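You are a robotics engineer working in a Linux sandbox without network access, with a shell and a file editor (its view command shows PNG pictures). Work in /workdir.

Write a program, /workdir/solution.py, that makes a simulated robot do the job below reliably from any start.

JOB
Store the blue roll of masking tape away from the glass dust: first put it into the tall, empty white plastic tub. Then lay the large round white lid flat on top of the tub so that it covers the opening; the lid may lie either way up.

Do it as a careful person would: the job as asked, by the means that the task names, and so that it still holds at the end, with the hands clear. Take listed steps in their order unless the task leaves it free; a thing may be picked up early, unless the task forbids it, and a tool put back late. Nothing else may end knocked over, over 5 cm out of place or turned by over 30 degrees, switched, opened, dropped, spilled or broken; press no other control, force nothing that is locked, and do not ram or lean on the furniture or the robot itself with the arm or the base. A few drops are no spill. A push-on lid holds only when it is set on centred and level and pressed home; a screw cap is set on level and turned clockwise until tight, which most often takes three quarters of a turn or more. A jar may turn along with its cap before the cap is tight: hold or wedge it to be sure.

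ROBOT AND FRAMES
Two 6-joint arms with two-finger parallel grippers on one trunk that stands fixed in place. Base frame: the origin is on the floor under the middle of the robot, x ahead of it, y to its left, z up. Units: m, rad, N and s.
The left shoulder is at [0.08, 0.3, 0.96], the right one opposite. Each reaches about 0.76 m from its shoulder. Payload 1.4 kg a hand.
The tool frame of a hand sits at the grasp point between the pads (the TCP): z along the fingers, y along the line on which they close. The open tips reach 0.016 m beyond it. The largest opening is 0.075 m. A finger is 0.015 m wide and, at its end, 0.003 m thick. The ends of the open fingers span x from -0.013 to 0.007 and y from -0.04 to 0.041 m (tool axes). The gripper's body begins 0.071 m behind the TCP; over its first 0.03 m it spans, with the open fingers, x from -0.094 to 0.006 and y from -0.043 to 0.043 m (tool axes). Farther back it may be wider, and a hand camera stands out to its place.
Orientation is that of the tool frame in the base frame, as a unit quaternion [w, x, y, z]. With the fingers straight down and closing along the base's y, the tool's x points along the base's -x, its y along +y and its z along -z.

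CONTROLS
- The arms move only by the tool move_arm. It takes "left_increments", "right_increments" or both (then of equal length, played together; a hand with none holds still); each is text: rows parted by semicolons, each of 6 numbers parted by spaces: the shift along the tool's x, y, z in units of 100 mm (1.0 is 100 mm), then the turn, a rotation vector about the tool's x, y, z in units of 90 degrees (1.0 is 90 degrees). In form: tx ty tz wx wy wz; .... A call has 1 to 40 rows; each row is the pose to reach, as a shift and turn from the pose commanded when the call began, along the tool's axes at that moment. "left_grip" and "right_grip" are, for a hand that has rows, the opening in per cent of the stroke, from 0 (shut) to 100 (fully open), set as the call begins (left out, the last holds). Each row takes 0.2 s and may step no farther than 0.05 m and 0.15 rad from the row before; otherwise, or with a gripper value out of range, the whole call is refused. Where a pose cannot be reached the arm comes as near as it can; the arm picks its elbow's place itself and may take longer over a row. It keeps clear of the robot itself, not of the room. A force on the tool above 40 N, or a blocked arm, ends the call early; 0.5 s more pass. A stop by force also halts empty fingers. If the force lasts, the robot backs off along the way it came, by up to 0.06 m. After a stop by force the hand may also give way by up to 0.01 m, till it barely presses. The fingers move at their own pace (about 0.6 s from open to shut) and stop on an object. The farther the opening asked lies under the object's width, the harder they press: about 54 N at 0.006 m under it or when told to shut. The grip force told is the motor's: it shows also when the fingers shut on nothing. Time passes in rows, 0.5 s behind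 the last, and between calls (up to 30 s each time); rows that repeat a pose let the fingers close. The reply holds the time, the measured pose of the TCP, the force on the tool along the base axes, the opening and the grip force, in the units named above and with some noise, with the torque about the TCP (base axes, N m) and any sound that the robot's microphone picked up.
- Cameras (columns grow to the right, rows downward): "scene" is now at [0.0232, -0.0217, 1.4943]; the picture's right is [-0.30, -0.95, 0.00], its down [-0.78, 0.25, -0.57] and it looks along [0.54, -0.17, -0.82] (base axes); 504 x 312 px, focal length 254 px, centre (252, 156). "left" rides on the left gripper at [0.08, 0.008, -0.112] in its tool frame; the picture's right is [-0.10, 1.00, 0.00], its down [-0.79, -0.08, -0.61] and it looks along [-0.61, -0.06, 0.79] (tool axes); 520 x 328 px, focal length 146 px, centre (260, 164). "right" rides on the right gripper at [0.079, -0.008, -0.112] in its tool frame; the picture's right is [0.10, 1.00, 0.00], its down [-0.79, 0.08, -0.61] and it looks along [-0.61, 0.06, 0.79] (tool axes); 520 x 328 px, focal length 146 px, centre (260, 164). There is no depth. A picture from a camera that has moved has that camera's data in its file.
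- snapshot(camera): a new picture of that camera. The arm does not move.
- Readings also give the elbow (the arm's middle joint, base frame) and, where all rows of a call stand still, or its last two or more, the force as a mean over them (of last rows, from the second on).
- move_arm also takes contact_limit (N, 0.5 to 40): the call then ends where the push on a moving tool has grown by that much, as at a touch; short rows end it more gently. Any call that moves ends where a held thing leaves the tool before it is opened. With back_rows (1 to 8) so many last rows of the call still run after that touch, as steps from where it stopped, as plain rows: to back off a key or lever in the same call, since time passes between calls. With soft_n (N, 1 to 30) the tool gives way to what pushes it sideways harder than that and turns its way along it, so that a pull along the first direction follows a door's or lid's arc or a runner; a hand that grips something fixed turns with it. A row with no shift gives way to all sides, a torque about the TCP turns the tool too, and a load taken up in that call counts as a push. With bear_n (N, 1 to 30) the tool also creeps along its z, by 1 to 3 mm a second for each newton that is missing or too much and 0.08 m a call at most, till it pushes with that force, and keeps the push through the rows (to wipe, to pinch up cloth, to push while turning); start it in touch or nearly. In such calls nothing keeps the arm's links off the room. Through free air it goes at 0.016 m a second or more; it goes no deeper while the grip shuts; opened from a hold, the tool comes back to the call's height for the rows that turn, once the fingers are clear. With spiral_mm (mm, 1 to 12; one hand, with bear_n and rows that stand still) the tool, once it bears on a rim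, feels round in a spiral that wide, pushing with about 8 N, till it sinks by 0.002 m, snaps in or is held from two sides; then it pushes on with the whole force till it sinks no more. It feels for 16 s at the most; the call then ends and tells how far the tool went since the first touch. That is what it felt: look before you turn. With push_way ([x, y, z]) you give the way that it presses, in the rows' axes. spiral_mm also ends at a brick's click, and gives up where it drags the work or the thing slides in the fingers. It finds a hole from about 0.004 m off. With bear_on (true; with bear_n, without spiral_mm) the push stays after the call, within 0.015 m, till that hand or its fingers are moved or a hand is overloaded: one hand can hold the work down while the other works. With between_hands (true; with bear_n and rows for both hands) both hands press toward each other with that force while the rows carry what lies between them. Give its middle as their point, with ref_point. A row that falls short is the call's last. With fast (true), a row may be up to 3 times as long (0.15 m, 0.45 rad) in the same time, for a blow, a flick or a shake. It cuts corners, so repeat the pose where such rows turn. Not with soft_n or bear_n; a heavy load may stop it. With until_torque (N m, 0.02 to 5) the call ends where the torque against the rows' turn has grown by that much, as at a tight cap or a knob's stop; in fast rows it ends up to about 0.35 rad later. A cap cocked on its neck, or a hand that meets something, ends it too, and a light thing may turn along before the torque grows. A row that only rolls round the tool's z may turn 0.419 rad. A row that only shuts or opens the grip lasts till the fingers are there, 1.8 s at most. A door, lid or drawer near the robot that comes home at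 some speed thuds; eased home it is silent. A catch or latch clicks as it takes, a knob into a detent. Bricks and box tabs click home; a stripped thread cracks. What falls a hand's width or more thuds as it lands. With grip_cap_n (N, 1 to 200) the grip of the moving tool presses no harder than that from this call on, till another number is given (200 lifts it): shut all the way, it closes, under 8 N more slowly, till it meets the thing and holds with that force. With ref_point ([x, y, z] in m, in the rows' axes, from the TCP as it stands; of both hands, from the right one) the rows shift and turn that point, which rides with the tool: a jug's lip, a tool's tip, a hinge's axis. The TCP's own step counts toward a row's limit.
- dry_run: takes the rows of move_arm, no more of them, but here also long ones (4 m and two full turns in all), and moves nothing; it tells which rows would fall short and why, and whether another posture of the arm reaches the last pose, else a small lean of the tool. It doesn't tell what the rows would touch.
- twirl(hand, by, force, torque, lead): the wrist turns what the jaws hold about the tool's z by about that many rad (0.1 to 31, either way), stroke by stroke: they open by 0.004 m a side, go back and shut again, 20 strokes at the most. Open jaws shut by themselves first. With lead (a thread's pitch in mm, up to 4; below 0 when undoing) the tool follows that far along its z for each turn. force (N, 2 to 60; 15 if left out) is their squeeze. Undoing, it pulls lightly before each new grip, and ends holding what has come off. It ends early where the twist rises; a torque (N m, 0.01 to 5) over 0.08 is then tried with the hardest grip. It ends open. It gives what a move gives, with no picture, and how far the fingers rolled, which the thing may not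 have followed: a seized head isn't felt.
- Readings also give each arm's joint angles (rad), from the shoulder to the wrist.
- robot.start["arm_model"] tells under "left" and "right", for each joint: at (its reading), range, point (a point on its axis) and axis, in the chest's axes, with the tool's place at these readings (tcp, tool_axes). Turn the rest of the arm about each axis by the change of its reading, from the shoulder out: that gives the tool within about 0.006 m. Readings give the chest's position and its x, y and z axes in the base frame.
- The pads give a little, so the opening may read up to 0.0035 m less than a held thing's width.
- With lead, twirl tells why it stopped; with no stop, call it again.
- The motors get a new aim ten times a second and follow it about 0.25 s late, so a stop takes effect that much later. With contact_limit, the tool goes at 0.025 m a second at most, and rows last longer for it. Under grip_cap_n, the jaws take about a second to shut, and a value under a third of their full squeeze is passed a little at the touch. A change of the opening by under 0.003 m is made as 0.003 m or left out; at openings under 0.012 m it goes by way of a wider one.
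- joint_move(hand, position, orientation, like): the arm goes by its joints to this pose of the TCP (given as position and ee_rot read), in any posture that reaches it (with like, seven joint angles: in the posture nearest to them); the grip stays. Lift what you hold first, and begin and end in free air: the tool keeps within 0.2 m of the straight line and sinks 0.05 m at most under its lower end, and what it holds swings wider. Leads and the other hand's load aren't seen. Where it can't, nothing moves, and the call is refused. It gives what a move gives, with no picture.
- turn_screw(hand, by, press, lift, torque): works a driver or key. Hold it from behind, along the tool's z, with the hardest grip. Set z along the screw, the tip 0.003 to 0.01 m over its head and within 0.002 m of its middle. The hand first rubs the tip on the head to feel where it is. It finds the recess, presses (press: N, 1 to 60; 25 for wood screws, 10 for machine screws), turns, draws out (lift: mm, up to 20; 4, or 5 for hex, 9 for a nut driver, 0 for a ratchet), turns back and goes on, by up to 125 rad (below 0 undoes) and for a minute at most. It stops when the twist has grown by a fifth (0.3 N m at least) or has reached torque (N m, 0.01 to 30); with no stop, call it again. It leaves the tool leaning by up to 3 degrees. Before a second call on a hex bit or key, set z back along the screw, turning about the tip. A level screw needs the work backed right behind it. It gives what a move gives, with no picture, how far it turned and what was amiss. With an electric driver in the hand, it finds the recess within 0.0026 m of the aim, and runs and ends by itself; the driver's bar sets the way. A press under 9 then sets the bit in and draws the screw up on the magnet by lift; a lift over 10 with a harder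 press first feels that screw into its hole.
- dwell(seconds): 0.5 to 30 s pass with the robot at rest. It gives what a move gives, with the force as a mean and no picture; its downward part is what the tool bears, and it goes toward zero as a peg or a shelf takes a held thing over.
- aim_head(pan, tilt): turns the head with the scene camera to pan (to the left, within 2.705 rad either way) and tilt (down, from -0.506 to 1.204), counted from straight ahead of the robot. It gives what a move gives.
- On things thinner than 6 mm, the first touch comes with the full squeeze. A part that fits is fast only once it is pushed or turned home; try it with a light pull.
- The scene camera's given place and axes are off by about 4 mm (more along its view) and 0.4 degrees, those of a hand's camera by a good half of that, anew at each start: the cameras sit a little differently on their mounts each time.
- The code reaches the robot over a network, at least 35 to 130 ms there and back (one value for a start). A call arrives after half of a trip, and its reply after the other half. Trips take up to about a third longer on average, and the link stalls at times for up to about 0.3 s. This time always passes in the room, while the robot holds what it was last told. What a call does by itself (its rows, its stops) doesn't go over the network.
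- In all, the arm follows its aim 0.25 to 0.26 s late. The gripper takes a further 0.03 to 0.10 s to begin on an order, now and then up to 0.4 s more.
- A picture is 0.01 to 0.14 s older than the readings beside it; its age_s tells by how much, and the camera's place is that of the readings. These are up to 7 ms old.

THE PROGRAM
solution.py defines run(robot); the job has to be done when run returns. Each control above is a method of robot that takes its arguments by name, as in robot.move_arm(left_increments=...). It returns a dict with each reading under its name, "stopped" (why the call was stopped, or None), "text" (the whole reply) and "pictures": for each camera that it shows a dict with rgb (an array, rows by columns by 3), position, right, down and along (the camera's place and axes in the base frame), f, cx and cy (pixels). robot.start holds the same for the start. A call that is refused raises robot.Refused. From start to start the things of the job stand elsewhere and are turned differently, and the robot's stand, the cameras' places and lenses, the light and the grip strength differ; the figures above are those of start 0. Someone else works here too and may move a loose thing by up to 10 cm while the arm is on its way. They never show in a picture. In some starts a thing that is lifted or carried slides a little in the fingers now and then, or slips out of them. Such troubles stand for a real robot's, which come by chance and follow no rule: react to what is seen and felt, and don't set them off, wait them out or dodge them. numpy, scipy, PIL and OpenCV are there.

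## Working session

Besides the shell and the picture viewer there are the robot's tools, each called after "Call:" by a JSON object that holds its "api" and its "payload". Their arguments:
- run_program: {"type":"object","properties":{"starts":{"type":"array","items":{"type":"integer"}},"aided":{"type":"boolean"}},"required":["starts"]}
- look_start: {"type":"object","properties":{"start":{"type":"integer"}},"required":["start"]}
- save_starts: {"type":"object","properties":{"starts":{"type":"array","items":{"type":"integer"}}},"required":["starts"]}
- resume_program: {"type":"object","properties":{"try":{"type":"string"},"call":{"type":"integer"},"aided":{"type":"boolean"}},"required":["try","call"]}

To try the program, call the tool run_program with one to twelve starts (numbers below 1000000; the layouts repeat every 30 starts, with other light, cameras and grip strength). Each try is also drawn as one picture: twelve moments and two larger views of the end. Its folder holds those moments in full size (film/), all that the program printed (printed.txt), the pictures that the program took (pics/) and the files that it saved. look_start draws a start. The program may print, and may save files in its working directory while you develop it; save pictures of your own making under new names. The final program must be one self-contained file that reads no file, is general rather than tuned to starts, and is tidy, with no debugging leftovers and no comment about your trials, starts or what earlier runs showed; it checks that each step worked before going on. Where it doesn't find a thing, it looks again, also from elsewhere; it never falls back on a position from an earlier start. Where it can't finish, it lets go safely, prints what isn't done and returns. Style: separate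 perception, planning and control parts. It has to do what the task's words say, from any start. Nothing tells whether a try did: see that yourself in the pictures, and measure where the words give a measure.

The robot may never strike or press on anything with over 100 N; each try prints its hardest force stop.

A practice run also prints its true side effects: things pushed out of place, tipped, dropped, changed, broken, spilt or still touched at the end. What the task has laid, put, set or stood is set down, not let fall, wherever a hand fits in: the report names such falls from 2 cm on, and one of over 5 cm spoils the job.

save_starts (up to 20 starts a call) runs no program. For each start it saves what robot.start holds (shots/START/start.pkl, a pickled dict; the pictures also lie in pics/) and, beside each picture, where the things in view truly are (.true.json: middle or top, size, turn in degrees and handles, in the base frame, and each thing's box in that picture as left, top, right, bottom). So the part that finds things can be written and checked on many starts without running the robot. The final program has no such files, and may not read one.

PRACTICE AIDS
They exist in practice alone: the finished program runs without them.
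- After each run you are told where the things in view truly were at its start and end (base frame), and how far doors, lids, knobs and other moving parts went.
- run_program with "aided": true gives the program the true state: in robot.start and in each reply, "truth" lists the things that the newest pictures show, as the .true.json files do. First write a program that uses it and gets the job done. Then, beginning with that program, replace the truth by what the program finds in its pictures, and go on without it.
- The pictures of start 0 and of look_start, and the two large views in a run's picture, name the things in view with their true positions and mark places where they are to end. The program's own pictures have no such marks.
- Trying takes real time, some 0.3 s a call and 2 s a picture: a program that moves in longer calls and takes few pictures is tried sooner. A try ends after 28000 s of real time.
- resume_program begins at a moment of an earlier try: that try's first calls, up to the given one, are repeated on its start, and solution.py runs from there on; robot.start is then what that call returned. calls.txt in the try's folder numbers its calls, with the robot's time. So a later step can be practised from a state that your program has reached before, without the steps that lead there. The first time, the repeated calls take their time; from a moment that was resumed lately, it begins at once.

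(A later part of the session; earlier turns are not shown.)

```bash
cd /workdir/dev; wc -l p_*.py; cat build.sh; cat p_head.py p_see.py
```

```text
  139 p_ctl.py
   94 p_dbg.py
  104 p_head.py
  299 p_job.py
  403 p_plan.py
  319 p_see.py
 1358 total
#!/bin/sh
cd /workdir/dev
cat p_head.py p_see.py p_plan.py p_ctl.py p_job.py > see.py
if [ "$1" = final ]; then cp see.py ../solution.py; else cat see.py p_dbg.py > ../solution.py; fi
python3 -m py_compile ../solution.py && wc -l see.py
"""Put the roll of masking tape into the tub, then lay the lid flat on the tub.

Parts: geometry, perception (rings of known size in pictures), planning (arm model, holds,
ways), control (moves and looks) and the job itself.
"""
from dataclasses import dataclass, replace
from itertools import product

import cv2
import numpy as np
from scipy.optimize import least_squares
from scipy.spatial import cKDTree
from scipy.spatial.transform import Rotation

# Sizes of the things, in m.
BENCH_Z = 0.74
TAPE_R, TAPE_CORE_R, TAPE_HOLE_R, TAPE_H = 0.056, 0.0405, 0.038, 0.025
LID_R, LID_FOOT_R, LID_WALL, LID_H = 0.106, 0.1045, 0.0015, 0.018
TUB_R, TUB_FOOT_R, TUB_WALL, TUB_H = 0.1, 0.083, 0.0028, 0.25
RIM_Z = BENCH_Z + TUB_H
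PLATE_X, PLATE_Y, PLATE_Z = 0.165, 0.425, 0.885     # front, sides and top of the plate that bears the arms


class Setback(Exception):
    """A step did not work out; the job may try it again."""


# ---------------------------------------------------------------------------- geometry

UP = np.array([0.0, 0.0, 1.0])
FINGERS_DOWN = np.diag([-1.0, 1.0, -1.0])


def turn(vector):
    """Rotation matrix (or matrices) of a rotation vector."""
    return Rotation.from_rotvec(vector).as_matrix()


def turn_vector(matrix):
    return Rotation.from_matrix(matrix).as_rotvec()


def unit(v):
    return v / np.maximum(np.linalg.norm(v, axis=-1, keepdims=True), 1e-12)


def turn_onto(a, b):
    """The smallest rotation that takes direction a to direction b."""
    axis = np.cross(a, b)
    return turn(unit(axis) * np.arctan2(np.linalg.norm(axis), a @ b))


def at_height(point, z):
    return point * [1, 1, 0] + z * UP


def flat_distance(a, b):
    return np.hypot(a[..., 0] - b[..., 0], a[..., 1] - b[..., 1])


def short_of(wanted, value):
    return np.maximum(0.0, wanted - value)


@dataclass
class Pose:
    """A place and orientation of the tool, or a stack of them."""
    p: np.ndarray
    R: np.ndarray

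    def __getitem__(self, index):
        return Pose(self.p[index], self.R[index])

    def shifted(self, by):
        return Pose(self.p + by, self.R)

    def turned(self, by):
        return Pose(self.p, by @ self.R)

    def place(self, points):
        """Points of the tool frame in the base frame."""
        return self.p[..., None, :] + points @ np.swapaxes(self.R, -1, -2)


@dataclass
class Ring:
    """Place of a round thing: its middle (of the tub: the rim's middle) and its axis."""
    centre: np.ndarray
    axis: np.ndarray

    def seen_from(self, pose):
        return Ring(pose.R.T @ (self.centre - pose.p), pose.R.T @ self.axis)

    def carried_by(self, pose):
        return Ring(pose.p + pose.R @ self.centre, pose.R @ self.axis)

    def lean(self):
        return float(np.arccos(min(1.0, abs(self.axis[2]))))

    def circle(self, radius, height=0.0, count=36):
        first = unit(np.cross(self.axis, np.eye(3)[np.abs(self.axis).argmin()]))
        angles = np.linspace(0, 2 * np.pi, count, endpoint=False)[:, None]
        radial = np.cos(angles) * first + np.sin(angles) * np.cross(self.axis, first)
        return self.centre + radius * radial + height * self.axis


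# -------------------------------------------------------------------------- perception

class View:
    """A picture with its camera, and its edges in brightness and in blueness."""
    BINS = 16

    def __init__(self, picture, hidden=None):
        self.rgb = np.asarray(picture["rgb"], np.float32)
        self.position = np.asarray(picture["position"], float)
        self.axes = Rotation.from_matrix(
            np.array([picture["right"], picture["down"], picture["along"]], float).T).as_matrix()
        self.focal = picture["f"]
        self.middle = np.array([picture["cx"], picture["cy"]]) - 0.5
        self.hidden = np.zeros(self.rgb.shape[:2], bool)
        self.hidden[:2] = self.hidden[-2:] = self.hidden[:, :2] = self.hidden[:, -2:] = True
        smooth = cv2.GaussianBlur(self.rgb, (0, 0), 0.6)
        other = smooth[..., :2].mean(axis=2)
        self.channel = {"light": np.log(smooth.mean(axis=2) + 25),
                        "blue": 2 * (smooth[..., 2] - other) / (smooth[..., 2] + other + 50)}
        self.edge_maps = {}

    def project(self, points):
        """Pixels of points; what lies behind the camera lands outside the picture."""
        local = (points - self.position) @ self.axes
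        depth = local[..., 2:]
        pixels = self.middle + self.focal * local[..., :2] / np.maximum(depth, 1e-3)
        return np.where(depth > 0.01, pixels, -1e4)

    def hide(self, points, margin=2):
        """Leave out the part of the picture that the convex hull of these points covers."""
        pixels = self.project(points)
        pixels = pixels[pixels[:, 0] > -1e4]
        if len(pixels) > 2:
            hull = cv2.convexHull(np.round(pixels).astype(np.int32))
            mask = cv2.fillConvexPoly(np.zeros(self.hidden.shape, np.uint8), hull, 1)
            self.hidden |= cv2.dilate(mask, np.ones((2 * margin + 1,) * 2, np.uint8)) > 0

    def cells(self, pixels):
        """Row and column of the nearest pixel; the border stands in for all outside."""
        rows, columns = self.hidden.shape
        return (np.clip(pixels[..., 1] + 0.5, 0, rows - 1).astype(int),
                np.clip(pixels[..., 0] + 0.5, 0, columns - 1).astype(int))

    def sample(self, channel, pixels):
        grid = np.asarray(pixels, np.float32).reshape(-1, pixels.shape[-2], 2)
        return cv2.remap(self.channel[channel], grid, None, cv2.INTER_CUBIC,
                         borderMode=cv2.BORDER_REPLICATE).reshape(pixels.shape[:-1])

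    def edge_distances(self, channel):
        """For each direction, every pixel's distance to an edge that falls off that way."""
        if channel not in self.edge_maps:
            dx, dy = (cv2.Sobel(self.channel[channel], cv2.CV_32F, *d) / 8 for d in ((1, 0), (0, 1)))
            least = EDGE_SLOPE[channel] * 4000
            edges = cv2.Canny((dx * 4000).astype(np.int16), (dy * 4000).astype(np.int16),
                              least, 1.5 * least, L2gradient=True) > 0
            direction = np.arctan2(-dy, -dx) * self.BINS / (2 * np.pi)
            maps = []
            for k in range(self.BINS):
                off = np.abs((direction - k + self.BINS / 2) % self.BINS - self.BINS / 2)
                maps.append(cv2.distanceTransform((~(edges & (off < 1))).astype(np.uint8), cv2.DIST_L2, 5))
            self.edge_maps[channel] = np.array(maps)
        return self.edge_maps[channel]


FL = 6
EDGE_SLOPE = {"light": 0.018, "blue": 0.04}


@dataclass
class Edge:
    """A circular edge of a thing, across which the channel falls towards (outward, upward)."""
    radius: float
    height: float
    outward: float
    upward: float
    shows: object


@dataclass
class Shape:
    name: str
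    channel: str
    radius: float
    height: float
    edges: list
    wall: tuple = ()    # radius and height of its lower and upper end, where its flanks show well


# An edge shows or not by the camera's place: beyond it along the radius, above it along the axis.
TAPE = Shape("tape", "blue", TAPE_R, TAPE_H, [
    Edge(TAPE_R, TAPE_H / 2, 1, 1, lambda beyond, above: (beyond > 0) != (above > 0)),
    Edge(TAPE_R, -TAPE_H / 2, 1, -1, lambda beyond, above: (beyond > 0) != (above < 0)),
    Edge(TAPE_CORE_R, TAPE_H / 2, -1, 0, lambda beyond, above: above > 0.015),
    Edge(TAPE_CORE_R, -TAPE_H / 2, -1, 0, lambda beyond, above: above < -0.015),
], ((TAPE_R, -TAPE_H / 2), (TAPE_R, TAPE_H / 2)))
LID = Shape("lid", "light", LID_R, LID_H, [
    Edge(LID_R, LID_H / 2, 1, 0, lambda beyond, above: above > 0.005),
    Edge(LID_FOOT_R, -LID_H / 2, 1, -1, lambda beyond, above: (above > 0.02) & (beyond > 0.3 * above)),
    Edge(LID_FOOT_R - LID_WALL, LID_WALL - LID_H / 2, 1, 1,
         lambda beyond, above: (above > 0.02) & (beyond < -0.4 * above)),
])
TUB = Shape("tub", "light", TUB_R, 0.0, [
    Edge(TUB_R, 0, 1, 0, lambda beyond, above: above > 0.005),
    Edge(TUB_R - TUB_WALL, 0, -1, 0, lambda beyond, above: above > 0.005),
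])
TUB_BODY = Shape("tub", "light", TUB_R, 0.0, [
    Edge(TUB_FOOT_R, -TUB_H, 1, -1, lambda beyond, above: beyond > 0.2 * above),
], ((TUB_FOOT_R, -TUB_H), (TUB_R, 0.0)))


def circular_edges(view, shape, centres, axes, count):
    """For each edge: its points, the directions along it and of the fall across it, and which points show."""
    first = unit(np.cross(axes, view.axes[:, 0] + 0.3 * view.axes[:, 1]))
    second = np.cross(axes, first)
    angles = np.linspace(0, 2 * np.pi, count, endpoint=False)[:, None]
    radial = np.cos(angles) * first + np.sin(angles) * second
    along = np.cos(angles) * second - np.sin(angles) * first
    for edge in shape.edges:
        points = centres + edge.radius * radial + edge.height * axes
        sight = view.position - points
        yield (points, along, edge.outward * radial + edge.upward * axes,
               edge.shows((sight * radial).sum(-1), (sight * axes).sum(-1)))


def flanks(view, shape, centres, axes, count):
    """The same for the two straight lines along which the view grazes the outer wall."""
    (low_radius, low), (high_radius, high) = shape.wall
    taper = (high_radius - low_radius) / (high - low)
    sight = view.position - centres
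    across = np.cross(axes, sight)
    near = np.minimum(1, (low_radius + taper * ((sight * axes).sum(-1, keepdims=True) - low))
                      / np.linalg.norm(across, axis=-1, keepdims=True))
    rises = np.linspace(0.15, 0.85, count // FL)[:, None] * (high - low)
    for side in (-1, 1):
        radial = near * np.cross(unit(across), axes) + side * np.sqrt(1 - near ** 2) * unit(across)
        along = axes + taper * radial
        points = centres + low_radius * radial + low * axes + rises * along
        yield points, along, radial, np.broadcast_to(near[..., 0] < 0.8, points.shape[:-1])


def outline(view, shape, centres, axes, count):
    """Edge pixels of the shape at many places, the directions of the fall across them, and which show."""
    place = view, shape, centres[:, None], axes[:, None], count
    parts = []
    for points, along, falling, shows in [*circular_edges(*place), *(flanks(*place) if shape.wall else [])]:
        pixels = view.project(points)
        normal = unit(view.project(points + 1e-4 * along) - pixels)[..., ::-1] * [1, -1]
        normal *= np.sign((normal * (view.project(points + 1e-4 * falling) - pixels)).sum(-1, keepdims=True))
        parts.append((pixels, normal, shows))
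    return [np.concatenate(part, axis=1) for part in zip(*parts)]


def match(view, shape, centres, axes, reach, count=32):
    """For each place, how much of the outline has a fitting edge within reach (pixels)."""
    pixels, normal, shows = outline(view, shape, centres, axes, count)
    rows, columns = view.cells(pixels)
    bins = np.round(np.arctan2(normal[..., 1], normal[..., 0]) * view.BINS / (2 * np.pi)).astype(int)
    distance = view.edge_distances(shape.channel)[bins % view.BINS, rows, columns]
    seen = shows & ~view.hidden[rows, columns]
    hits = np.maximum(0, 1 - (distance / reach) ** 2) * seen
    return hits.sum(1) / (0.8 * seen.sum(1) + 0.2 * shows.sum(1) + 1)


@dataclass
class Sighting:
    ring: Ring
    agreement: float   # share of the outline in view that lies on an edge
    in_view: float     # share of the outline that is in view

    @property
    def score(self):
        return self.agreement * self.in_view / (0.8 * self.in_view + 0.2)


def edge_offsets(view, channel, pixels, normal, reach):
    """Distance along each normal to the steepest fall nearby, and whether there is one."""
    steps = np.arange(-reach - 0.5, reach + 0.51, 0.5)
    profile = view.sample(channel, pixels[:, None] + steps[:, None] * normal[:, None])
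    fall, places = profile[:, :-2] - profile[:, 2:], steps[1:-1]
    best = np.argmax(np.sqrt(np.maximum(fall, 0)) * np.exp(-0.5 * (places / reach) ** 2), axis=1)
    inner = np.clip(best, 1, len(places) - 2)
    before, peak, after = (fall[np.arange(len(best)), inner + k] for k in (-1, 0, 1))
    vertex = np.clip(0.5 * (before - after) / np.minimum(before - 2 * peak + after, -1e-6), -2, 2)
    return places[inner] + 0.5 * vertex, (peak > EDGE_SLOPE[channel]) & (best == inner)


def refine(view, shape, ring, expected, spread, count=96):
    """Fit the outline to the edges. spread: how far (x, y, z, lean) may be from what is expected."""
    sway = unit(np.cross(expected.axis, view.axes[:, 0] + 0.3 * view.axes[:, 1]))
    sway = np.array([sway, np.cross(expected.axis, sway)])
    scale = np.array([*spread, spread[3]])
    state = np.r_[ring.centre - expected.centre, sway @ ring.axis / abs(ring.axis @ expected.axis)]
    nudges = np.vstack([np.zeros(5), 1e-4 * np.eye(5)])
    for reach in (4, 3, 2.5, 2, 2, 2):
        states = state + nudges
        pixels, normal, shows = outline(view, shape, expected.centre + states[:, :3],
                                        unit(expected.axis + states[:, 3:] @ sway), count)
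        seen = shows[0] & ~view.hidden[view.cells(pixels[0])]
        if seen.sum() < 12:
            return Sighting(ring, 0.0, 0.0)
        pixels, normal = pixels[:, seen], normal[0, seen]
        offset, found = edge_offsets(view, shape.channel, pixels[0], normal, reach)
        slopes = ((pixels[1:] - pixels[0]) * normal).sum(-1).T / 1e-4
        step = np.zeros(5)
        for width in (reach, 0.5 * reach, 0.35 * reach):
            weight = found / (1 + ((offset - slopes @ step) / width) ** 2)
            step = np.linalg.solve(slopes.T * weight @ slopes + np.diag(scale ** -2.0),
                                   slopes.T * weight @ offset - state / scale ** 2)
        state = state + step
    agreement = np.mean(found * np.exp(-0.5 * ((offset - slopes @ step) / 1.0) ** 2))
    return Sighting(Ring(expected.centre + state[:3], unit(expected.axis + state[3:] @ sway)),
                    float(agreement), seen.sum() / shows[0].sum())


def best_places(scores, centres, count, apart):
    """Indices of the best scores whose places lie apart from each other."""
    scores, chosen = scores.copy(), []
    while len(chosen) < count and scores.max() > 0:
        chosen.append(int(scores.argmax()))
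        scores[np.linalg.norm(centres - centres[chosen[-1]], axis=1) < apart] = 0
    return chosen


def search_near(view, shape, expected, pivot, shift, swing):
    """Find a thing that may be shifted from where it is expected and swung about a pivot."""
    random = np.random.default_rng(0)
    turns = turn(random.normal(0, swing, (2500, 3)))
    centres = pivot + turns @ (expected.centre - pivot) + random.normal(0, shift, (len(turns), 3))
    axes = turns @ expected.axis
    for reach, keep in ((9, 60), (5, 40)):
        best = np.argsort(-match(view, shape, centres, axes, reach))[:keep].repeat(25)
        turns = turn(random.normal(0, 0.003 * reach, (len(best), 3)))
        centres = centres[best] + random.normal(0, 0.0004 * reach, (len(best), 3))
        axes = np.einsum("nij,nj->ni", turns, axes[best])
    loose = 2 * shift + swing * np.linalg.norm(expected.centre - pivot)
    fits = [refine(view, shape, Ring(centres[k], axes[k]), expected, (loose, loose, loose, 1.5 * swing))
            for k in best_places(match(view, shape, centres, axes, 3), centres, 6, 0.004)]
    return max(fits, key=lambda fit: fit.score, default=Sighting(expected, 0.0, 0.0))


def refine_level(view, shape, ring, count=96):
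    """Fit an outline that may be off sideways, but not in height or lean."""
    return refine(view, shape, ring, ring, (0.02, 0.02, 1e-4, 1e-3), count)


def search_level(view, shape, middle, within, step=0.008, count=24):
    """Sightings of a thing that lies in the plane of the ring middle, within these distances (x, y) of it."""
    x, y = np.meshgrid(*(np.arange(-reach, reach, step) for reach in within))
    centres = middle.centre + np.stack([x.ravel(), y.ravel()], axis=1) @ turn_onto(UP, middle.axis).T[:2]
    scores = np.concatenate([match(view, shape, part, np.tile(middle.axis, (len(part), 1)), 3, count)
                             for part in np.array_split(centres, 1 + len(centres) // 3000)])
    return [refine_level(view, shape, Ring(centres[k], middle.axis), 4 * count)
            for k in best_places(scores, centres, 6, 2.5 * step)]


def has_colour(view, shape, ring):
    """Share of a thing's top that stands out from the picture as it should: as blue, or as light."""
    shares = (0.8, 0.87, 0.94) if shape is TAPE else (0.3, 0.6, 0.8)
    pixels = view.project(np.vstack([ring.circle(share * shape.radius, shape.height / 2) for share in shares]))
    stands_out = view.sample(shape.channel, pixels) > np.median(view.channel[shape.channel]) + 0.2
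    seen = ~view.hidden[view.cells(pixels)]
    return (stands_out & seen).sum() / (seen.sum() + 1)


def rate_level(view, shape, near, within):
    """How well the picture shows a thing lying level at the height of near (0 to 1), and its middle."""
    rated = [(fit.score * has_colour(view, shape, fit.ring), fit.ring)
             for fit in search_level(view, shape, Ring(near, UP), within)]
    rating, ring = max(rated, key=lambda pair: pair[0], default=(0.0, Ring(near, UP)))
    sight = refine(view, shape, ring, ring, (0.02, 0.02, 0.01, 1e-3)).ring.centre - view.position
    return rating, view.position + sight * (near[2] - view.position[2]) / sight[2]


def find_level(view, shape, z):
    """The middle of a thing that lies level within the arms' reach with its middle at height z, or None."""
    rating, centre = rate_level(view, shape, np.array([0.45, 0.0, z]), (0.42, 0.75))
    return centre if rating > 0.45 else None


def top_of_tub(view, tub):
    """What the tub's top shows, LID or the open TUB, and its middle; None and None if neither."""
    rated = [(*rate_level(view, shape, tub + shape.height / 2 * UP, (0.15, 0.15)), shape) for shape in (LID, TUB)]
    rating, centre, shape = max(rated, key=lambda entry: entry[0])
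    return (shape, centre) if rating > 0.5 else (None, None)


def find_near(view, shape, expected, pivot, shift=0.008, swing=0.06):
    """The thing about where it is expected, or None."""
    fit = search_near(view, shape, expected, pivot, shift, swing)
    return fit.ring if fit.score > 0.5 else None


def find_rim_arc(view, expected):
    """The tub's rim from the short arc of it that shows under the held lid, or None."""
    fits = [fit for fit in search_level(view, TUB, expected, (0.018, 0.018), 0.001, 64) if fit.in_view > 0.07]
    fit = max(fits, key=lambda fit: fit.agreement, default=None)
    return fit.ring if fit and fit.agreement > 0.5 else None


def find_tub_body(view, near):
    """Where foot and flanks put the middle of the tub's rim, whether it is covered or not; or None."""
    fits = [refine_level(view, TUB_BODY, Ring(near, UP)), *search_level(view, TUB_BODY, Ring(near, UP), (0.11, 0.11))]
    fit = max(fits, key=lambda fit: fit.score - 4 * min(0.02, flat_distance(fit.ring.centre, near)))
    return fit.ring.centre if fit.score > 0.5 else None


def blue_share(view, ring, radius):
    """Share of blue in the part of the picture that a disc covers."""
    pixels = view.project(np.vstack([ring.circle(r, count=int(2000 * r)) for r in np.linspace(0.005, radius, 25)]))
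    return np.mean(view.sample("blue", pixels) > np.median(view.channel["blue"]) + 0.2)


def clutter(view, places):
    """For places on the bench, how busy the picture is round them: 0 where it is bare, up to 1."""
    light = view.channel["light"]
    slope = np.hypot(cv2.Sobel(light, cv2.CV_32F, 1, 0), cv2.Sobel(light, cv2.CV_32F, 0, 1)) / 8
    return cv2.blur(np.float32(slope > 2 * EDGE_SLOPE["light"]), (5, 5))[view.cells(view.project(places))]
```

```bash
cd /workdir/dev; cat p_plan.py p_ctl.py
```

```text
# ---------------------------------------------------------------------------- planning

STROKE = 0.075          # largest opening of a gripper
RELEASE = 0.014         # the fingers open by this much to let go
CLUTTER_Z = 0.81        # ways through the air keep above the small things on the bench
YAWS = np.radians(np.arange(0, 360, 10))
UNFIT = 50.0            # cost from which on a posture is of no use


def box(xs, ys, zs):
    return np.array([[x, y, z] for x in xs for y in ys for z in zs])


def gripper_parts(width):
    """Corners of the convex parts of a gripper in its tool frame: fingers, slide and motor."""
    finger = np.vstack([box((-0.008, 0.007), (0, 0.003), [0.016]),
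                        box((-0.094, 0.012), (0, 0.028), [-0.05])]) + [0, width / 2, 0]
    return [finger, finger * [1, -1, 1],
            box((-0.094, 0.008), (-0.044, 0.044), (-0.08, -0.055)),
            box((-0.073, -0.015), (-0.025, 0.025), (-0.15, -0.08))]


PLATE = box(np.linspace(-0.1, PLATE_X, 12), np.linspace(-PLATE_Y, PLATE_Y, 35), (PLATE_Z - 0.03, PLATE_Z))
CAMERA_PARTS = [box((-0.015, 0.071), (-0.012, 0.012), (-0.131, -0.111)),
                box((0.071, 0.103), (-0.022, 0.022), (-0.137, -0.105))]


def hand_points(width, spacing=0.012):
    """Points all over a hand, in its tool frame."""
    shares = np.linspace(0, 1, 10)[:, None, None, None]
    points = np.vstack([(part + shares * (part[:, None] - part)).reshape(-1, 3)
                        for part in gripper_parts(width) + CAMERA_PARTS])
    return points[np.unique(np.round(points / spacing), axis=0, return_index=True)[1]]


@dataclass
class Hold:
    """How a hand holds a thing, in its tool frame."""
    shape: Shape
    ring: Ring
    way_out: np.ndarray     # the open hand draws back this way
    thickness: float        # of what the fingers close on
    opening: float          # of the open hand
    cost: float = 0.0

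    def points(self):
        return np.vstack([self.ring.circle(self.shape.radius, side * self.shape.height / 2)
                          for side in (-1, 1)])

    def poses(self, centre, yaws):
        """Tool poses that have the thing level at this centre, turned by these angles."""
        R = turn(np.multiply.outer(yaws, UP)) @ turn_onto(FINGERS_DOWN @ self.ring.axis, UP) @ FINGERS_DOWN
        return Pose(centre - R @ self.ring.centre, R)

    def nearest_pose(self, centre, near):
        """Of those poses the one whose orientation is nearest to the given pose's."""
        R = turn_onto(near.R @ self.ring.axis, UP) @ near.R
        return Pose(centre - R @ self.ring.centre, R)


def wall_holds(shape):
    """Holds from above on the wall of a thing: on either side, with the fingers more or less aslant."""
    wall, opening, tip_height = {"tape": (TAPE_R - TAPE_HOLE_R, 0.045, 0.005),
                                 "lid": (LID_WALL, 0.028, 0.0045)}[shape.name]
    holds = []
    for slant in np.radians(np.arange(10, 46, 5)):
        axis = np.array([-np.sin(slant), 0, -np.cos(slant)])
        above_middle = tip_height - shape.height / 2 - axis @ [0.007, 0, 0.016]
        for side in (-1, 1):
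            centre = np.array([0, side * (shape.radius - wall / 2), 0]) - above_middle * axis
            holds.append(Hold(shape, Ring(centre, axis), axis, wall, opening, 6 * (slant - 0.4) ** 2))
    return holds


def face_hold(arm):
    """A hold across the faces of the tape, from which it can hang down into the tub."""
    return Hold(TAPE, Ring(np.array([-0.012, 0, 0.043]), np.array([0.0, arm.outward, 0])), -UP, TAPE_H, 0.056)


class Arm:
    """Kinematics of one arm. Postures are stacked: one row of six joint angles each."""
    JOINTS = [0, 1, 3, 4, 5, 6]
    EASY = np.array([0.0, 0.5, 1.6, 0.5, np.pi / 2, 0.0])
    LEAST_BEND = 0.5        # a straighter elbow follows its aim badly
    LINK_RADIUS = 0.05
    WRIST = np.array([[-0.044, 0, -0.168]])     # in the tool frame

    def __init__(self, start, side):
        model = {key: np.array(value) for key, value in start["arm_model"][side].items()}
        origin, chest = np.array(start["chest position"]), np.array(start["chest axes"])
        self.outward = 1 if side == "left" else -1
        self.rest = model["at"][self.JOINTS]
        self.points = origin + model["point"][self.JOINTS] @ chest
        self.axes = unit(model["axis"][self.JOINTS] @ chest)
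        self.tool = Pose(origin + model["tcp"] @ chest,
                         Rotation.from_matrix((model["tool_axes"] @ chest).T).as_matrix())
        self.low, self.high = (model["range"][self.JOINTS] + [0.06, -0.06]).T
        self.low[2] = self.LEAST_BEND

    def chain(self, postures):
        """Tool poses, and for each joint a point on its axis and the axis."""
        R, shift = np.tile(np.eye(3), (len(postures), 1, 1)), np.zeros((len(postures), 3))
        points, axes = [], []
        for point, axis, angles in zip(self.points, self.axes, (postures - self.rest).T):
            points.append(R @ point + shift)
            axes.append(R @ axis)
            R = R @ turn(np.outer(angles, axis))
            shift = points[-1] - R @ point
        return Pose(R @ self.tool.p + shift, R @ self.tool.R), np.stack(points, 1), np.stack(axes, 1)

    def pose(self, posture):
        return self.chain(posture[None])[0][0]

    def solve(self, goals, seed=None, lever=0.1):
        """Postures nearest to the goal poses, and by how far they miss (turns count by the lever)."""
        if seed is None:
            seed = np.tile(self.EASY, (len(goals.p), 1))
            seed[:, 0] = np.arctan2(*(goals.p - self.points[0]).T[1::-1])
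        postures = np.clip(np.broadcast_to(seed, (len(goals.p), 6)), self.low, self.high)
        for _ in range(30):
            poses, points, axes = self.chain(postures)
            error = np.hstack([goals.p - poses.p, lever * turn_vector(goals.R @ np.swapaxes(poses.R, 1, 2))])
            rates = np.concatenate([np.cross(axes, poses.p[:, None] - points), lever * axes], axis=2)
            pull = (rates @ error[..., None])[..., 0]
            rates[((postures <= self.low) & (pull < 0)) | ((postures >= self.high) & (pull > 0))] = 0
            step = np.linalg.solve(rates @ np.swapaxes(rates, 1, 2) + 1e-4 * np.eye(6),
                                   rates @ error[..., None])[..., 0]
            largest = np.abs(step).max(axis=1, keepdims=True)
            postures = np.clip(postures + step / np.maximum(1, largest / 0.4), self.low, self.high)
            if largest.max() < 1e-4:
                break
        return postures, np.linalg.norm(error, axis=1)

    def near(self, goal, seed=None):
        """The posture for one pose; where it must, it gives up some of the pose's turn."""
        return self.solve(goal[None], self.solve(goal[None], seed)[0], lever=0.03)[0][0]

    def strain(self, postures):
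        """A cost that grows towards the ends of the joints' ranges and with a bent wrist."""
        room = np.minimum(postures - self.low, self.high - postures)
        return (10 * short_of(0.4, room) ** 2).sum(1) + (postures[:, 4] - self.EASY[4]) ** 2 \
            + 0.1 * postures[:, 5] ** 2

    def body(self, postures, tool_points, skew=np.eye(3)):
        """Points of the hand and along forearm and wrist, and the radius round each."""
        poses, joints, _ = self.chain(postures)
        shares = np.linspace(0, 1, 8)[:, None]
        links = np.hstack([joints[:, 2:3] + shares * (joints[:, 3:4] - joints[:, 2:3]), poses.place(self.WRIST)])
        radii = np.r_[np.zeros(len(tool_points)), np.full(links.shape[1], self.LINK_RADIUS)]
        return np.hstack([poses.turned(skew).place(tool_points), links]), radii

    def link_parts(self, posture):
        """Points round the forearm and round the wrist."""
        poses, (joints,), _ = self.chain(posture[None])
        ball = self.LINK_RADIUS * unit(box(*[(-1, 0, 1)] * 3))
        ends = joints[2], joints[3], poses[0].place(self.WRIST)
        return [np.vstack([first + ball, second + ball]) for first, second in zip(ends, ends[1:])]

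    def drawn_in(self, aside=1.2):
        """A posture high up near the shoulder; turned aside, it leaves the bench in full view."""
        swing = turn(aside * self.outward * UP)
        place = at_height(self.points[0], 1.07) + swing @ [0.25, 0, 0]
        return self.near(Pose(place, swing @ turn([0, -0.44, 0]) @ FINGERS_DOWN))


def corner_distance(beside, above):
    return np.where((beside > 0) & (above > 0), np.hypot(beside, above), np.maximum(beside, above))


def beside_plate(points):
    return corner_distance(points[..., 0] - PLATE_X, np.abs(points[..., 1]) - PLATE_Y)


def free_room(points, tub):
    """Distance of points from the tub and from the robot's own plate."""
    return np.minimum(corner_distance(flat_distance(points, tub) - LID_R, points[..., 2] - tub[2]),
                      corner_distance(beside_plate(points), points[..., 2] - PLATE_Z))


def room_in_tub(points, tub):
    depth = tub[2] - points[..., 2]
    wall = TUB_R - TUB_WALL - (TUB_R - TUB_FOOT_R) * np.clip(depth / TUB_H, 0, 1)
    return corner_distance(wall - flat_distance(points, tub), -depth)


def stance_costs(arm, holds, centre, tub, rises):
    """For each hold and yaw: the cost of being at the thing and higher up, and the first posture."""
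    poses = [hold.poses(centre, YAWS) for hold in holds]
    poses = Pose(np.vstack([pose.p for pose in poses]), np.vstack([pose.R for pose in poses]))
    hand = hand_points(holds[0].opening, 0.03)
    cost, stances = np.repeat([hold.cost for hold in holds], len(YAWS)), []
    for rise in rises:
        postures, misses = arm.solve(poses.shifted(rise * UP), stances[-1] if stances else None)
        points, radii = arm.body(postures, hand)
        room = (free_room(points, tub) - radii).min(1)
        cost = cost + (arm.strain(postures) + 4000 * short_of(0.05, room) ** 2) / len(rises) \
            + UNFIT * ((misses > 0.002) | (room < 0.015))
        stances.append(postures)
    return cost.reshape(len(holds), -1), stances[0].reshape(len(holds), -1, 6)


def densify(arm, corners, step=0.03, swing=0.1):
    """Postures along straight lines between the corners, near enough to each other for one row each."""
    path = [corners[0]]
    for corner in corners[1:]:
        line = np.linspace(path[-1], corner, 9)
        poses = arm.chain(line)[0]
        shifts = np.linalg.norm(np.diff(poses.p, axis=0), axis=1)
        turns = np.linalg.norm(turn_vector(np.swapaxes(poses.R[:-1], 1, 2) @ poses.R[1:]), axis=1)
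        count = int(np.ceil(8 * max(shifts.max() / step, turns.max() / swing, 0.01)))
        path.extend(np.linspace(path[-1], corner, count + 1)[1:])


def way_through_air(arm, start, goal, tool_points, tub):
    """Corners of a short way between two postures that keeps clear of the tub and the bench."""
    def raised(posture, height, aside):
        pose = arm.pose(posture)
        place = at_height(pose.p, max(height, pose.p[2])) + aside * unit(at_height(pose.p - tub, 0))
        return arm.near(Pose(place, pose.R), posture)

    def cost(corners):
        points, radii = arm.body(densify(arm, corners), tool_points)
        room = (np.minimum(free_room(points, tub), points[..., 2] - CLUTTER_Z) - radii).min(1)
        touching = room.min() < min(0.01, room[0] - 0.005, room[-1] - 0.005)
        return 0.05 * len(room) + 1000 * (short_of(0.045, room) ** 2).sum() + UNFIT * touching

    ways = [[start, goal]]
    for height in (0.92, 1.06, 1.12, 1.2):
        for aside in (0.0, 0.06):
            first, last = raised(start, height, aside), raised(goal, height, aside)
            ways += [[start, first, goal], [start, last, goal], [start, first, last, goal]]
    costs = [cost(way) for way in ways]
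    if min(costs) >= UNFIT:
        raise Setback("there is no free way past the tub")
    return ways[int(np.argmin(costs))][1:]


def way_down(arm, posture, hold, middle, room_of, skew=np.eye(3), margin=0.01):
    """Postures that lower a held thing towards middle, as far as the hand keeps its margin.

    Also gives the height of the thing's lowest point at each of them."""
    load = hold.points()
    tool_points = np.vstack([load, hand_points(hold.thickness + RELEASE)])

    def survey(candidate):
        points, radii = arm.body(candidate[None], tool_points, skew)
        thing = points[0, :len(load)]
        return room_of(points[0]) - radii, thing.mean(0), thing[:, 2].min()

    def faults(candidate, previous, height):
        room, centre, _ = survey(candidate)
        return np.r_[short_of(2 * margin, room), 10 * (centre[2] - height),
                     0.15 * (centre - middle)[:2], 0.02 * (candidate - previous)]

    path, heights = [np.clip(posture, arm.low + 1e-3, arm.high - 1e-3)], [survey(posture)[2]]
    for step in (0.012, 0.004):
        while heights[-1] > middle[2] + 0.003:
            height = survey(path[-1])[1][2] - min(step, heights[-1] - middle[2])
            found = least_squares(faults, path[-1], bounds=(arm.low, arm.high), args=(path[-1], height),
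                                  max_nfev=12).x
            room, centre, lowest = survey(found)
            if room.min() < margin or centre[2] > height + step / 3:
                break
            path.append(found)
            heights.append(lowest)
    return np.array(path), np.array(heights)


def over_tub(arm, hold, tub):
    """A posture that has the held tape above the tub, with the rim in the hand camera's view."""
    bearing = np.arctan2(*(tub - arm.points[0])[1::-1])
    roll = -np.pi / 2 * np.round(hold.ring.axis[1])
    R = turn(bearing * UP) @ turn([0, -0.75, 0]) @ turn(roll * UP) @ FINGERS_DOWN
    lowest = ((hold.points() - hold.ring.centre) @ R[2]).min()
    return arm.near(Pose(tub + (0.05 - lowest) * UP - R @ hold.ring.centre, R))


def way_onto_support(arm, hold, support, tub):
    """Postures that set a held thing down on the level place whose middle is support."""
    (costs,), (postures,) = stance_costs(arm, [hold], at_height(support, max(support[2] + 0.06, 0.9)), tub, [0.0])
    return way_down(arm, postures[costs.argmin()], hold, support, lambda points: points[:, 2] - support[2] + 0.012)[0]


def way_into_tub(arm, posture, hold, tub, skew=np.eye(3)):
    floor = tub - (TUB_H - TUB_WALL) * UP
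    return way_down(arm, posture, hold, floor, lambda points: room_in_tub(points, tub), skew)


@dataclass
class Pick:
    """A way for one arm to take a thing from where it lies."""
    side: str
    hold: Hold
    pose: Pose
    cost: float


@dataclass
class Plan:
    """Who picks a thing up, and who brings it to the tub in which hold."""
    pick: Pick
    carrier: str
    hold: Hold
    cost: float


def faces_other_arm(side, hold):
    """Whether a thing held by its wall sticks out of the hand towards the other arm."""
    return (hold.ring.centre[1] < 0) == (side == "left")


def picks(arms, shape, centre, tub, busy):
    """For each arm and hold the best way to take a thing. busy(places) tells where the bench isn't bare."""
    holds, found = wall_holds(shape), []
    for side, arm in arms.items():
        on_tub = centre[2] > tub[2]
        costs, _ = stance_costs(arm, holds, centre, tub, (0.03, 0.06) if on_tub else (0.0, 0.1))
        for hold, cost in zip(holds, costs):
            poses = hold.poses(centre, YAWS)
            if not on_tub:
                outward = unit(at_height(poses.p - centre, 0))
                cost = cost + 2 * busy(at_height(centre, BENCH_Z) + (shape.radius + 0.025) * outward)
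                cost += 1000 * short_of(0.06, beside_plate(poses.place(CAMERA_PARTS[1])).min(1)) ** 2
            if cost.min() < UNFIT:
                found.append(Pick(side, hold, poses[cost.argmin()], cost.min()))
    return found


def cheapest(options, what):
    best = min(options, key=lambda option: option.cost, default=None)
    if best is None or best.cost >= UNFIT:
        raise Setback(f"no arm reaches {what}")
    return best


def plan_tape(arms, tape, tub, busy):
    """The plan that lets the tape go lowest in the tub."""
    options, plans = picks(arms, TAPE, tape, tub, busy), []
    for side, arm in arms.items():
        own = [pick for pick in options if pick.side == side]
        passed = [pick for pick in options if pick.side != side and faces_other_arm(pick.side, pick.hold)]
        for choice in filter(None, (own, passed)):
            pick = cheapest(choice, "the tape")
            hold = pick.hold if choice is own else face_hold(arm)
            lowest = way_into_tub(arm, over_tub(arm, hold, tub), hold, tub)[1][-1]
            cost = pick.cost + 100 * (lowest - BENCH_Z) + UNFIT * (lowest > tub[2] - 0.03)
            plans.append(Plan(pick, side, hold, cost))
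    return cheapest(plans, "both the tape and the tub")


def seat_costs(arm, holds, tub):
    return stance_costs(arm, holds, tub + LID_H / 2 * UP, tub, (0.06, 0.03))


def lookout(above_seat, hold, distance):
    """The pose so far beside the tub that the hand's camera sees the rim past the held lid."""
    aside = unit(at_height(above_seat.R @ hold.ring.centre, 0))
    back = unit(at_height(above_seat.R[:, 0], 0))
    return above_seat.shifted(distance * (aside + 0.3 * back))


def plan_lid(arms, lid, tub, busy):
    """The easiest plan for the lid; it changes hands only where one arm can't do it all."""
    options, holds, plans = picks(arms, LID, lid, tub, busy), wall_holds(LID), []
    for side, arm in arms.items():
        for hold, cost in zip(holds, seat_costs(arm, holds, tub)[0].min(1)):
            for pick in options:
                if pick.side == side and np.allclose(pick.hold.ring.centre, hold.ring.centre):
                    detour = (pick.pose.R @ hold.ring.centre) @ (tub - lid) > 0
                    plans.append(Plan(pick, side, hold, pick.cost + cost + detour))
                elif pick.side != side and faces_other_arm(pick.side, pick.hold) and faces_other_arm(side, hold):
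                    plans.append(Plan(pick, side, hold, pick.cost + cost + 15))
    return cheapest(plans, "both the lid and the tub")


def meeting(giver, given, taker, taken, origin, tub):
    """Postures in which two arms both hold a thing, over the bench near where it lay."""
    giver_hand, taker_hand = hand_points(given.thickness + RELEASE), hand_points(taken.opening)
    pairs = []
    for height, share, inward in product((0.9, 0.98, 1.08), (0, 0.2, 0.4), (-0.06, 0, 0.06, 0.12)):
        place = at_height(origin + share * (tub - origin), 0)
        centre = at_height(place - inward * unit(place), height)
        (give,), (give_postures,) = stance_costs(giver, [given], centre, tub, (0.0, 0.05))
        (take,), (take_postures,) = stance_costs(taker, [taken], centre, tub, (0.0, 0.07))
        sides = [unit(at_height(hold.poses(centre, YAWS).p - centre, 0)) for hold in (given, taken)]
        costs = give[:, None] + take + 2 * (1 + sides[0] @ sides[1].T) + share + 100 * inward ** 2 + 4 * height
        pairs += [(costs[i, k], give_postures[i], take_postures[k]) for i, k in np.argwhere(costs < UNFIT)]
    best, least = None, UNFIT
    for cost, give, take in sorted(pairs, key=lambda pair: pair[0])[:300]:
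        if cost < least:
            (first,), first_radii = giver.body(give[None], giver_hand)
            (second,), second_radii = taker.body(take[None], taker_hand)
            distances, nearest = cKDTree(first).query(second)
            room = (distances - first_radii[nearest] - second_radii).min()
            cost += 1e4 * short_of(0.04, room) ** 2 + UNFIT * (room < 0.015)
            if cost < least:
                best, least = (give, take), cost
    if best is None:
        raise Setback("the hands can't meet")
    return best


# ----------------------------------------------------------------------------- control

class Rig:
    """The robot: its newest readings, its hands and its cameras."""

    def __init__(self, robot):
        self.robot = robot
        self.readings = robot.start
        self.head = None
        self.newest = None      # picture of the head camera, while nothing has moved since
        self.hands = {side: Hand(self, side) for side in ("left", "right")}
        self.arms = {side: hand.arm for side, hand in self.hands.items()}

    def move(self, **order):
        self.newest = None
        try:
            self.readings = self.robot.move_arm(**order)
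        except self.robot.Refused as refusal:
            raise Setback(f"a move was refused ({refusal})") from None
        return self.readings["stopped"]

    def check_grips(self):
        for hand in self.hands.values():
            if hand.hold and not hand.grips(hand.hold):
                lost, hand.hold = hand.hold, None
                raise Setback(f"the {lost.shape.name} left the {hand.side} hand")

    def view(self, camera):
        """A new picture, without the parts that the robot itself covers."""
        view = View(self.robot.snapshot(camera=camera)["pictures"][camera])
        view.hide(PLATE)
        for hand in self.hands.values():
            for part in gripper_parts(hand.width) + ([] if hand.side == camera else CAMERA_PARTS):
                view.hide(hand.pose.place(part))
            if camera == "scene":
                for part in hand.arm.link_parts(hand.posture):
                    view.hide(part)
        return view

    def head_view(self, pan, tilt):
        if self.head != (pan, tilt):
            self.readings = self.robot.aim_head(pan=pan, tilt=tilt)
            self.head, self.newest = (pan, tilt), None
        self.newest = self.newest or self.view("scene")
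        return self.newest


class Hand:
    """One arm with its gripper. It remembers what it holds and its way back into free air."""
    PLAY = np.radians([0.2, 0.62, 0.55, 0.35, 0.25, 0.3])    # friction keeps the joints this far behind
    MOST_ROWS = 40

    def __init__(self, rig, side):
        self.rig, self.side = rig, side
        self.arm = Arm(rig.robot.start, side)
        self.lead = np.zeros(6)     # of the joints' aims over their readings
        self.hold = None
        self.way_back = []

    @property
    def posture(self):
        return np.array(self.rig.readings[self.side + "_joint angles"])[Arm.JOINTS]

    @property
    def pose(self):
        return self.arm.pose(self.posture)

    @property
    def width(self):
        return self.rig.readings[self.side + "_width"]

    def grips(self, hold):
        return max(0.001, hold.thickness - 0.006) < self.width < hold.thickness + 0.005

    def set_opening(self, width):
        """Open to this width, or shut on what is there with 0."""
        self.rig.move(**{self.side + "_increments": "0 0 0 0 0 0; 0 0 0 0 0 0",
                         self.side + "_grip": float(np.clip(100 * width / STROKE, 0, 100))})

    def follow(self, corners, step=0.03):
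        """Move through these postures, aiming each joint ahead by its play."""
        path = densify(self.arm, [self.posture, *corners], step)
        path = np.vstack([path[1:], path[-1]])
        for part in np.array_split(path, 1 + (len(path) - 1) // self.MOST_ROWS):
            aims = [self.posture + self.lead]
            for before, after in zip([self.posture, *part], part):
                self.lead = np.clip(self.lead + 5 * (after - before), -self.PLAY, self.PLAY)
                aims.append(after + self.lead)
            poses = self.arm.chain(np.array(aims))[0]
            rows = np.hstack([(poses.p[1:] - poses.p[0]) @ poses.R[0] / 0.1,
                              turn_vector(poses.R[0].T @ poses.R[1:]) / (np.pi / 2)])
            stopped = self.rig.move(**{self.side + "_increments": "; ".join(
                " ".join(f"{value:.5f}" for value in row) for row in rows)})
            self.lead = np.clip(aims[-1] - self.posture, -self.PLAY, self.PLAY) * (not stopped)
            self.rig.check_grips()
            if stopped:
                raise Setback(f"the {self.side} arm was stopped ({stopped})")
            if np.linalg.norm(self.pose.p - self.arm.pose(part[-1]).p) > 0.025:
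                raise Setback(f"the {self.side} arm fell short of its aim")

    def line_to(self, goal, slack=0.008):
        """Postures along the straight line to a pose nearby; where they must, they give up some of its turn."""
        here = self.pose
        shares = np.linspace(0, 1, 2 + int(np.linalg.norm(goal.p - here.p) / 0.025))[1:, None]
        line = Pose(here.p + shares * (goal.p - here.p), turn(shares * turn_vector(goal.R @ here.R.T)) @ here.R)
        postures, misses = self.arm.solve(line, self.posture, lever=0.03)
        if misses.max() > slack:
            raise Setback(f"the {self.side} arm can't reach its aim")
        return postures

    def slide_to(self, goal, step=0.015):
        self.follow(self.line_to(goal), step)

    def travel(self, posture, tub):
        """Go to a posture far off, clear of the tub and the bench."""
        points = hand_points(self.width, 0.03)
        if self.hold:
            points = np.vstack([points, self.hold.points()])
        self.follow(way_through_air(self.arm, self.posture, posture, points, tub))

    def mark_way_out(self, shift):
        """Note the straight way out by this shift, for draw_back."""
        self.way_back = list(self.line_to(self.pose.shifted(shift), slack=0.03))

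    def draw_back(self):
        way, self.way_back = self.way_back, []
        if way:
            self.follow(way, 0.02)

    def rise(self):
        """From an unknown place near or in the tub: go up first, then tilt the hand out over the rim."""
        start = self.pose
        self.set_opening(0.03)
        if start.p[2] < RIM_Z + 0.04:
            steps = [start.shifted([-0.012, 0, 0.04]), start.shifted([-0.02, 0, 0.08]),
                     start.shifted([-0.03, 0, 0.17]).turned(turn([0, -0.3, 0]))]
            self.follow([self.arm.near(step, self.posture) for step in steps], 0.02)
```

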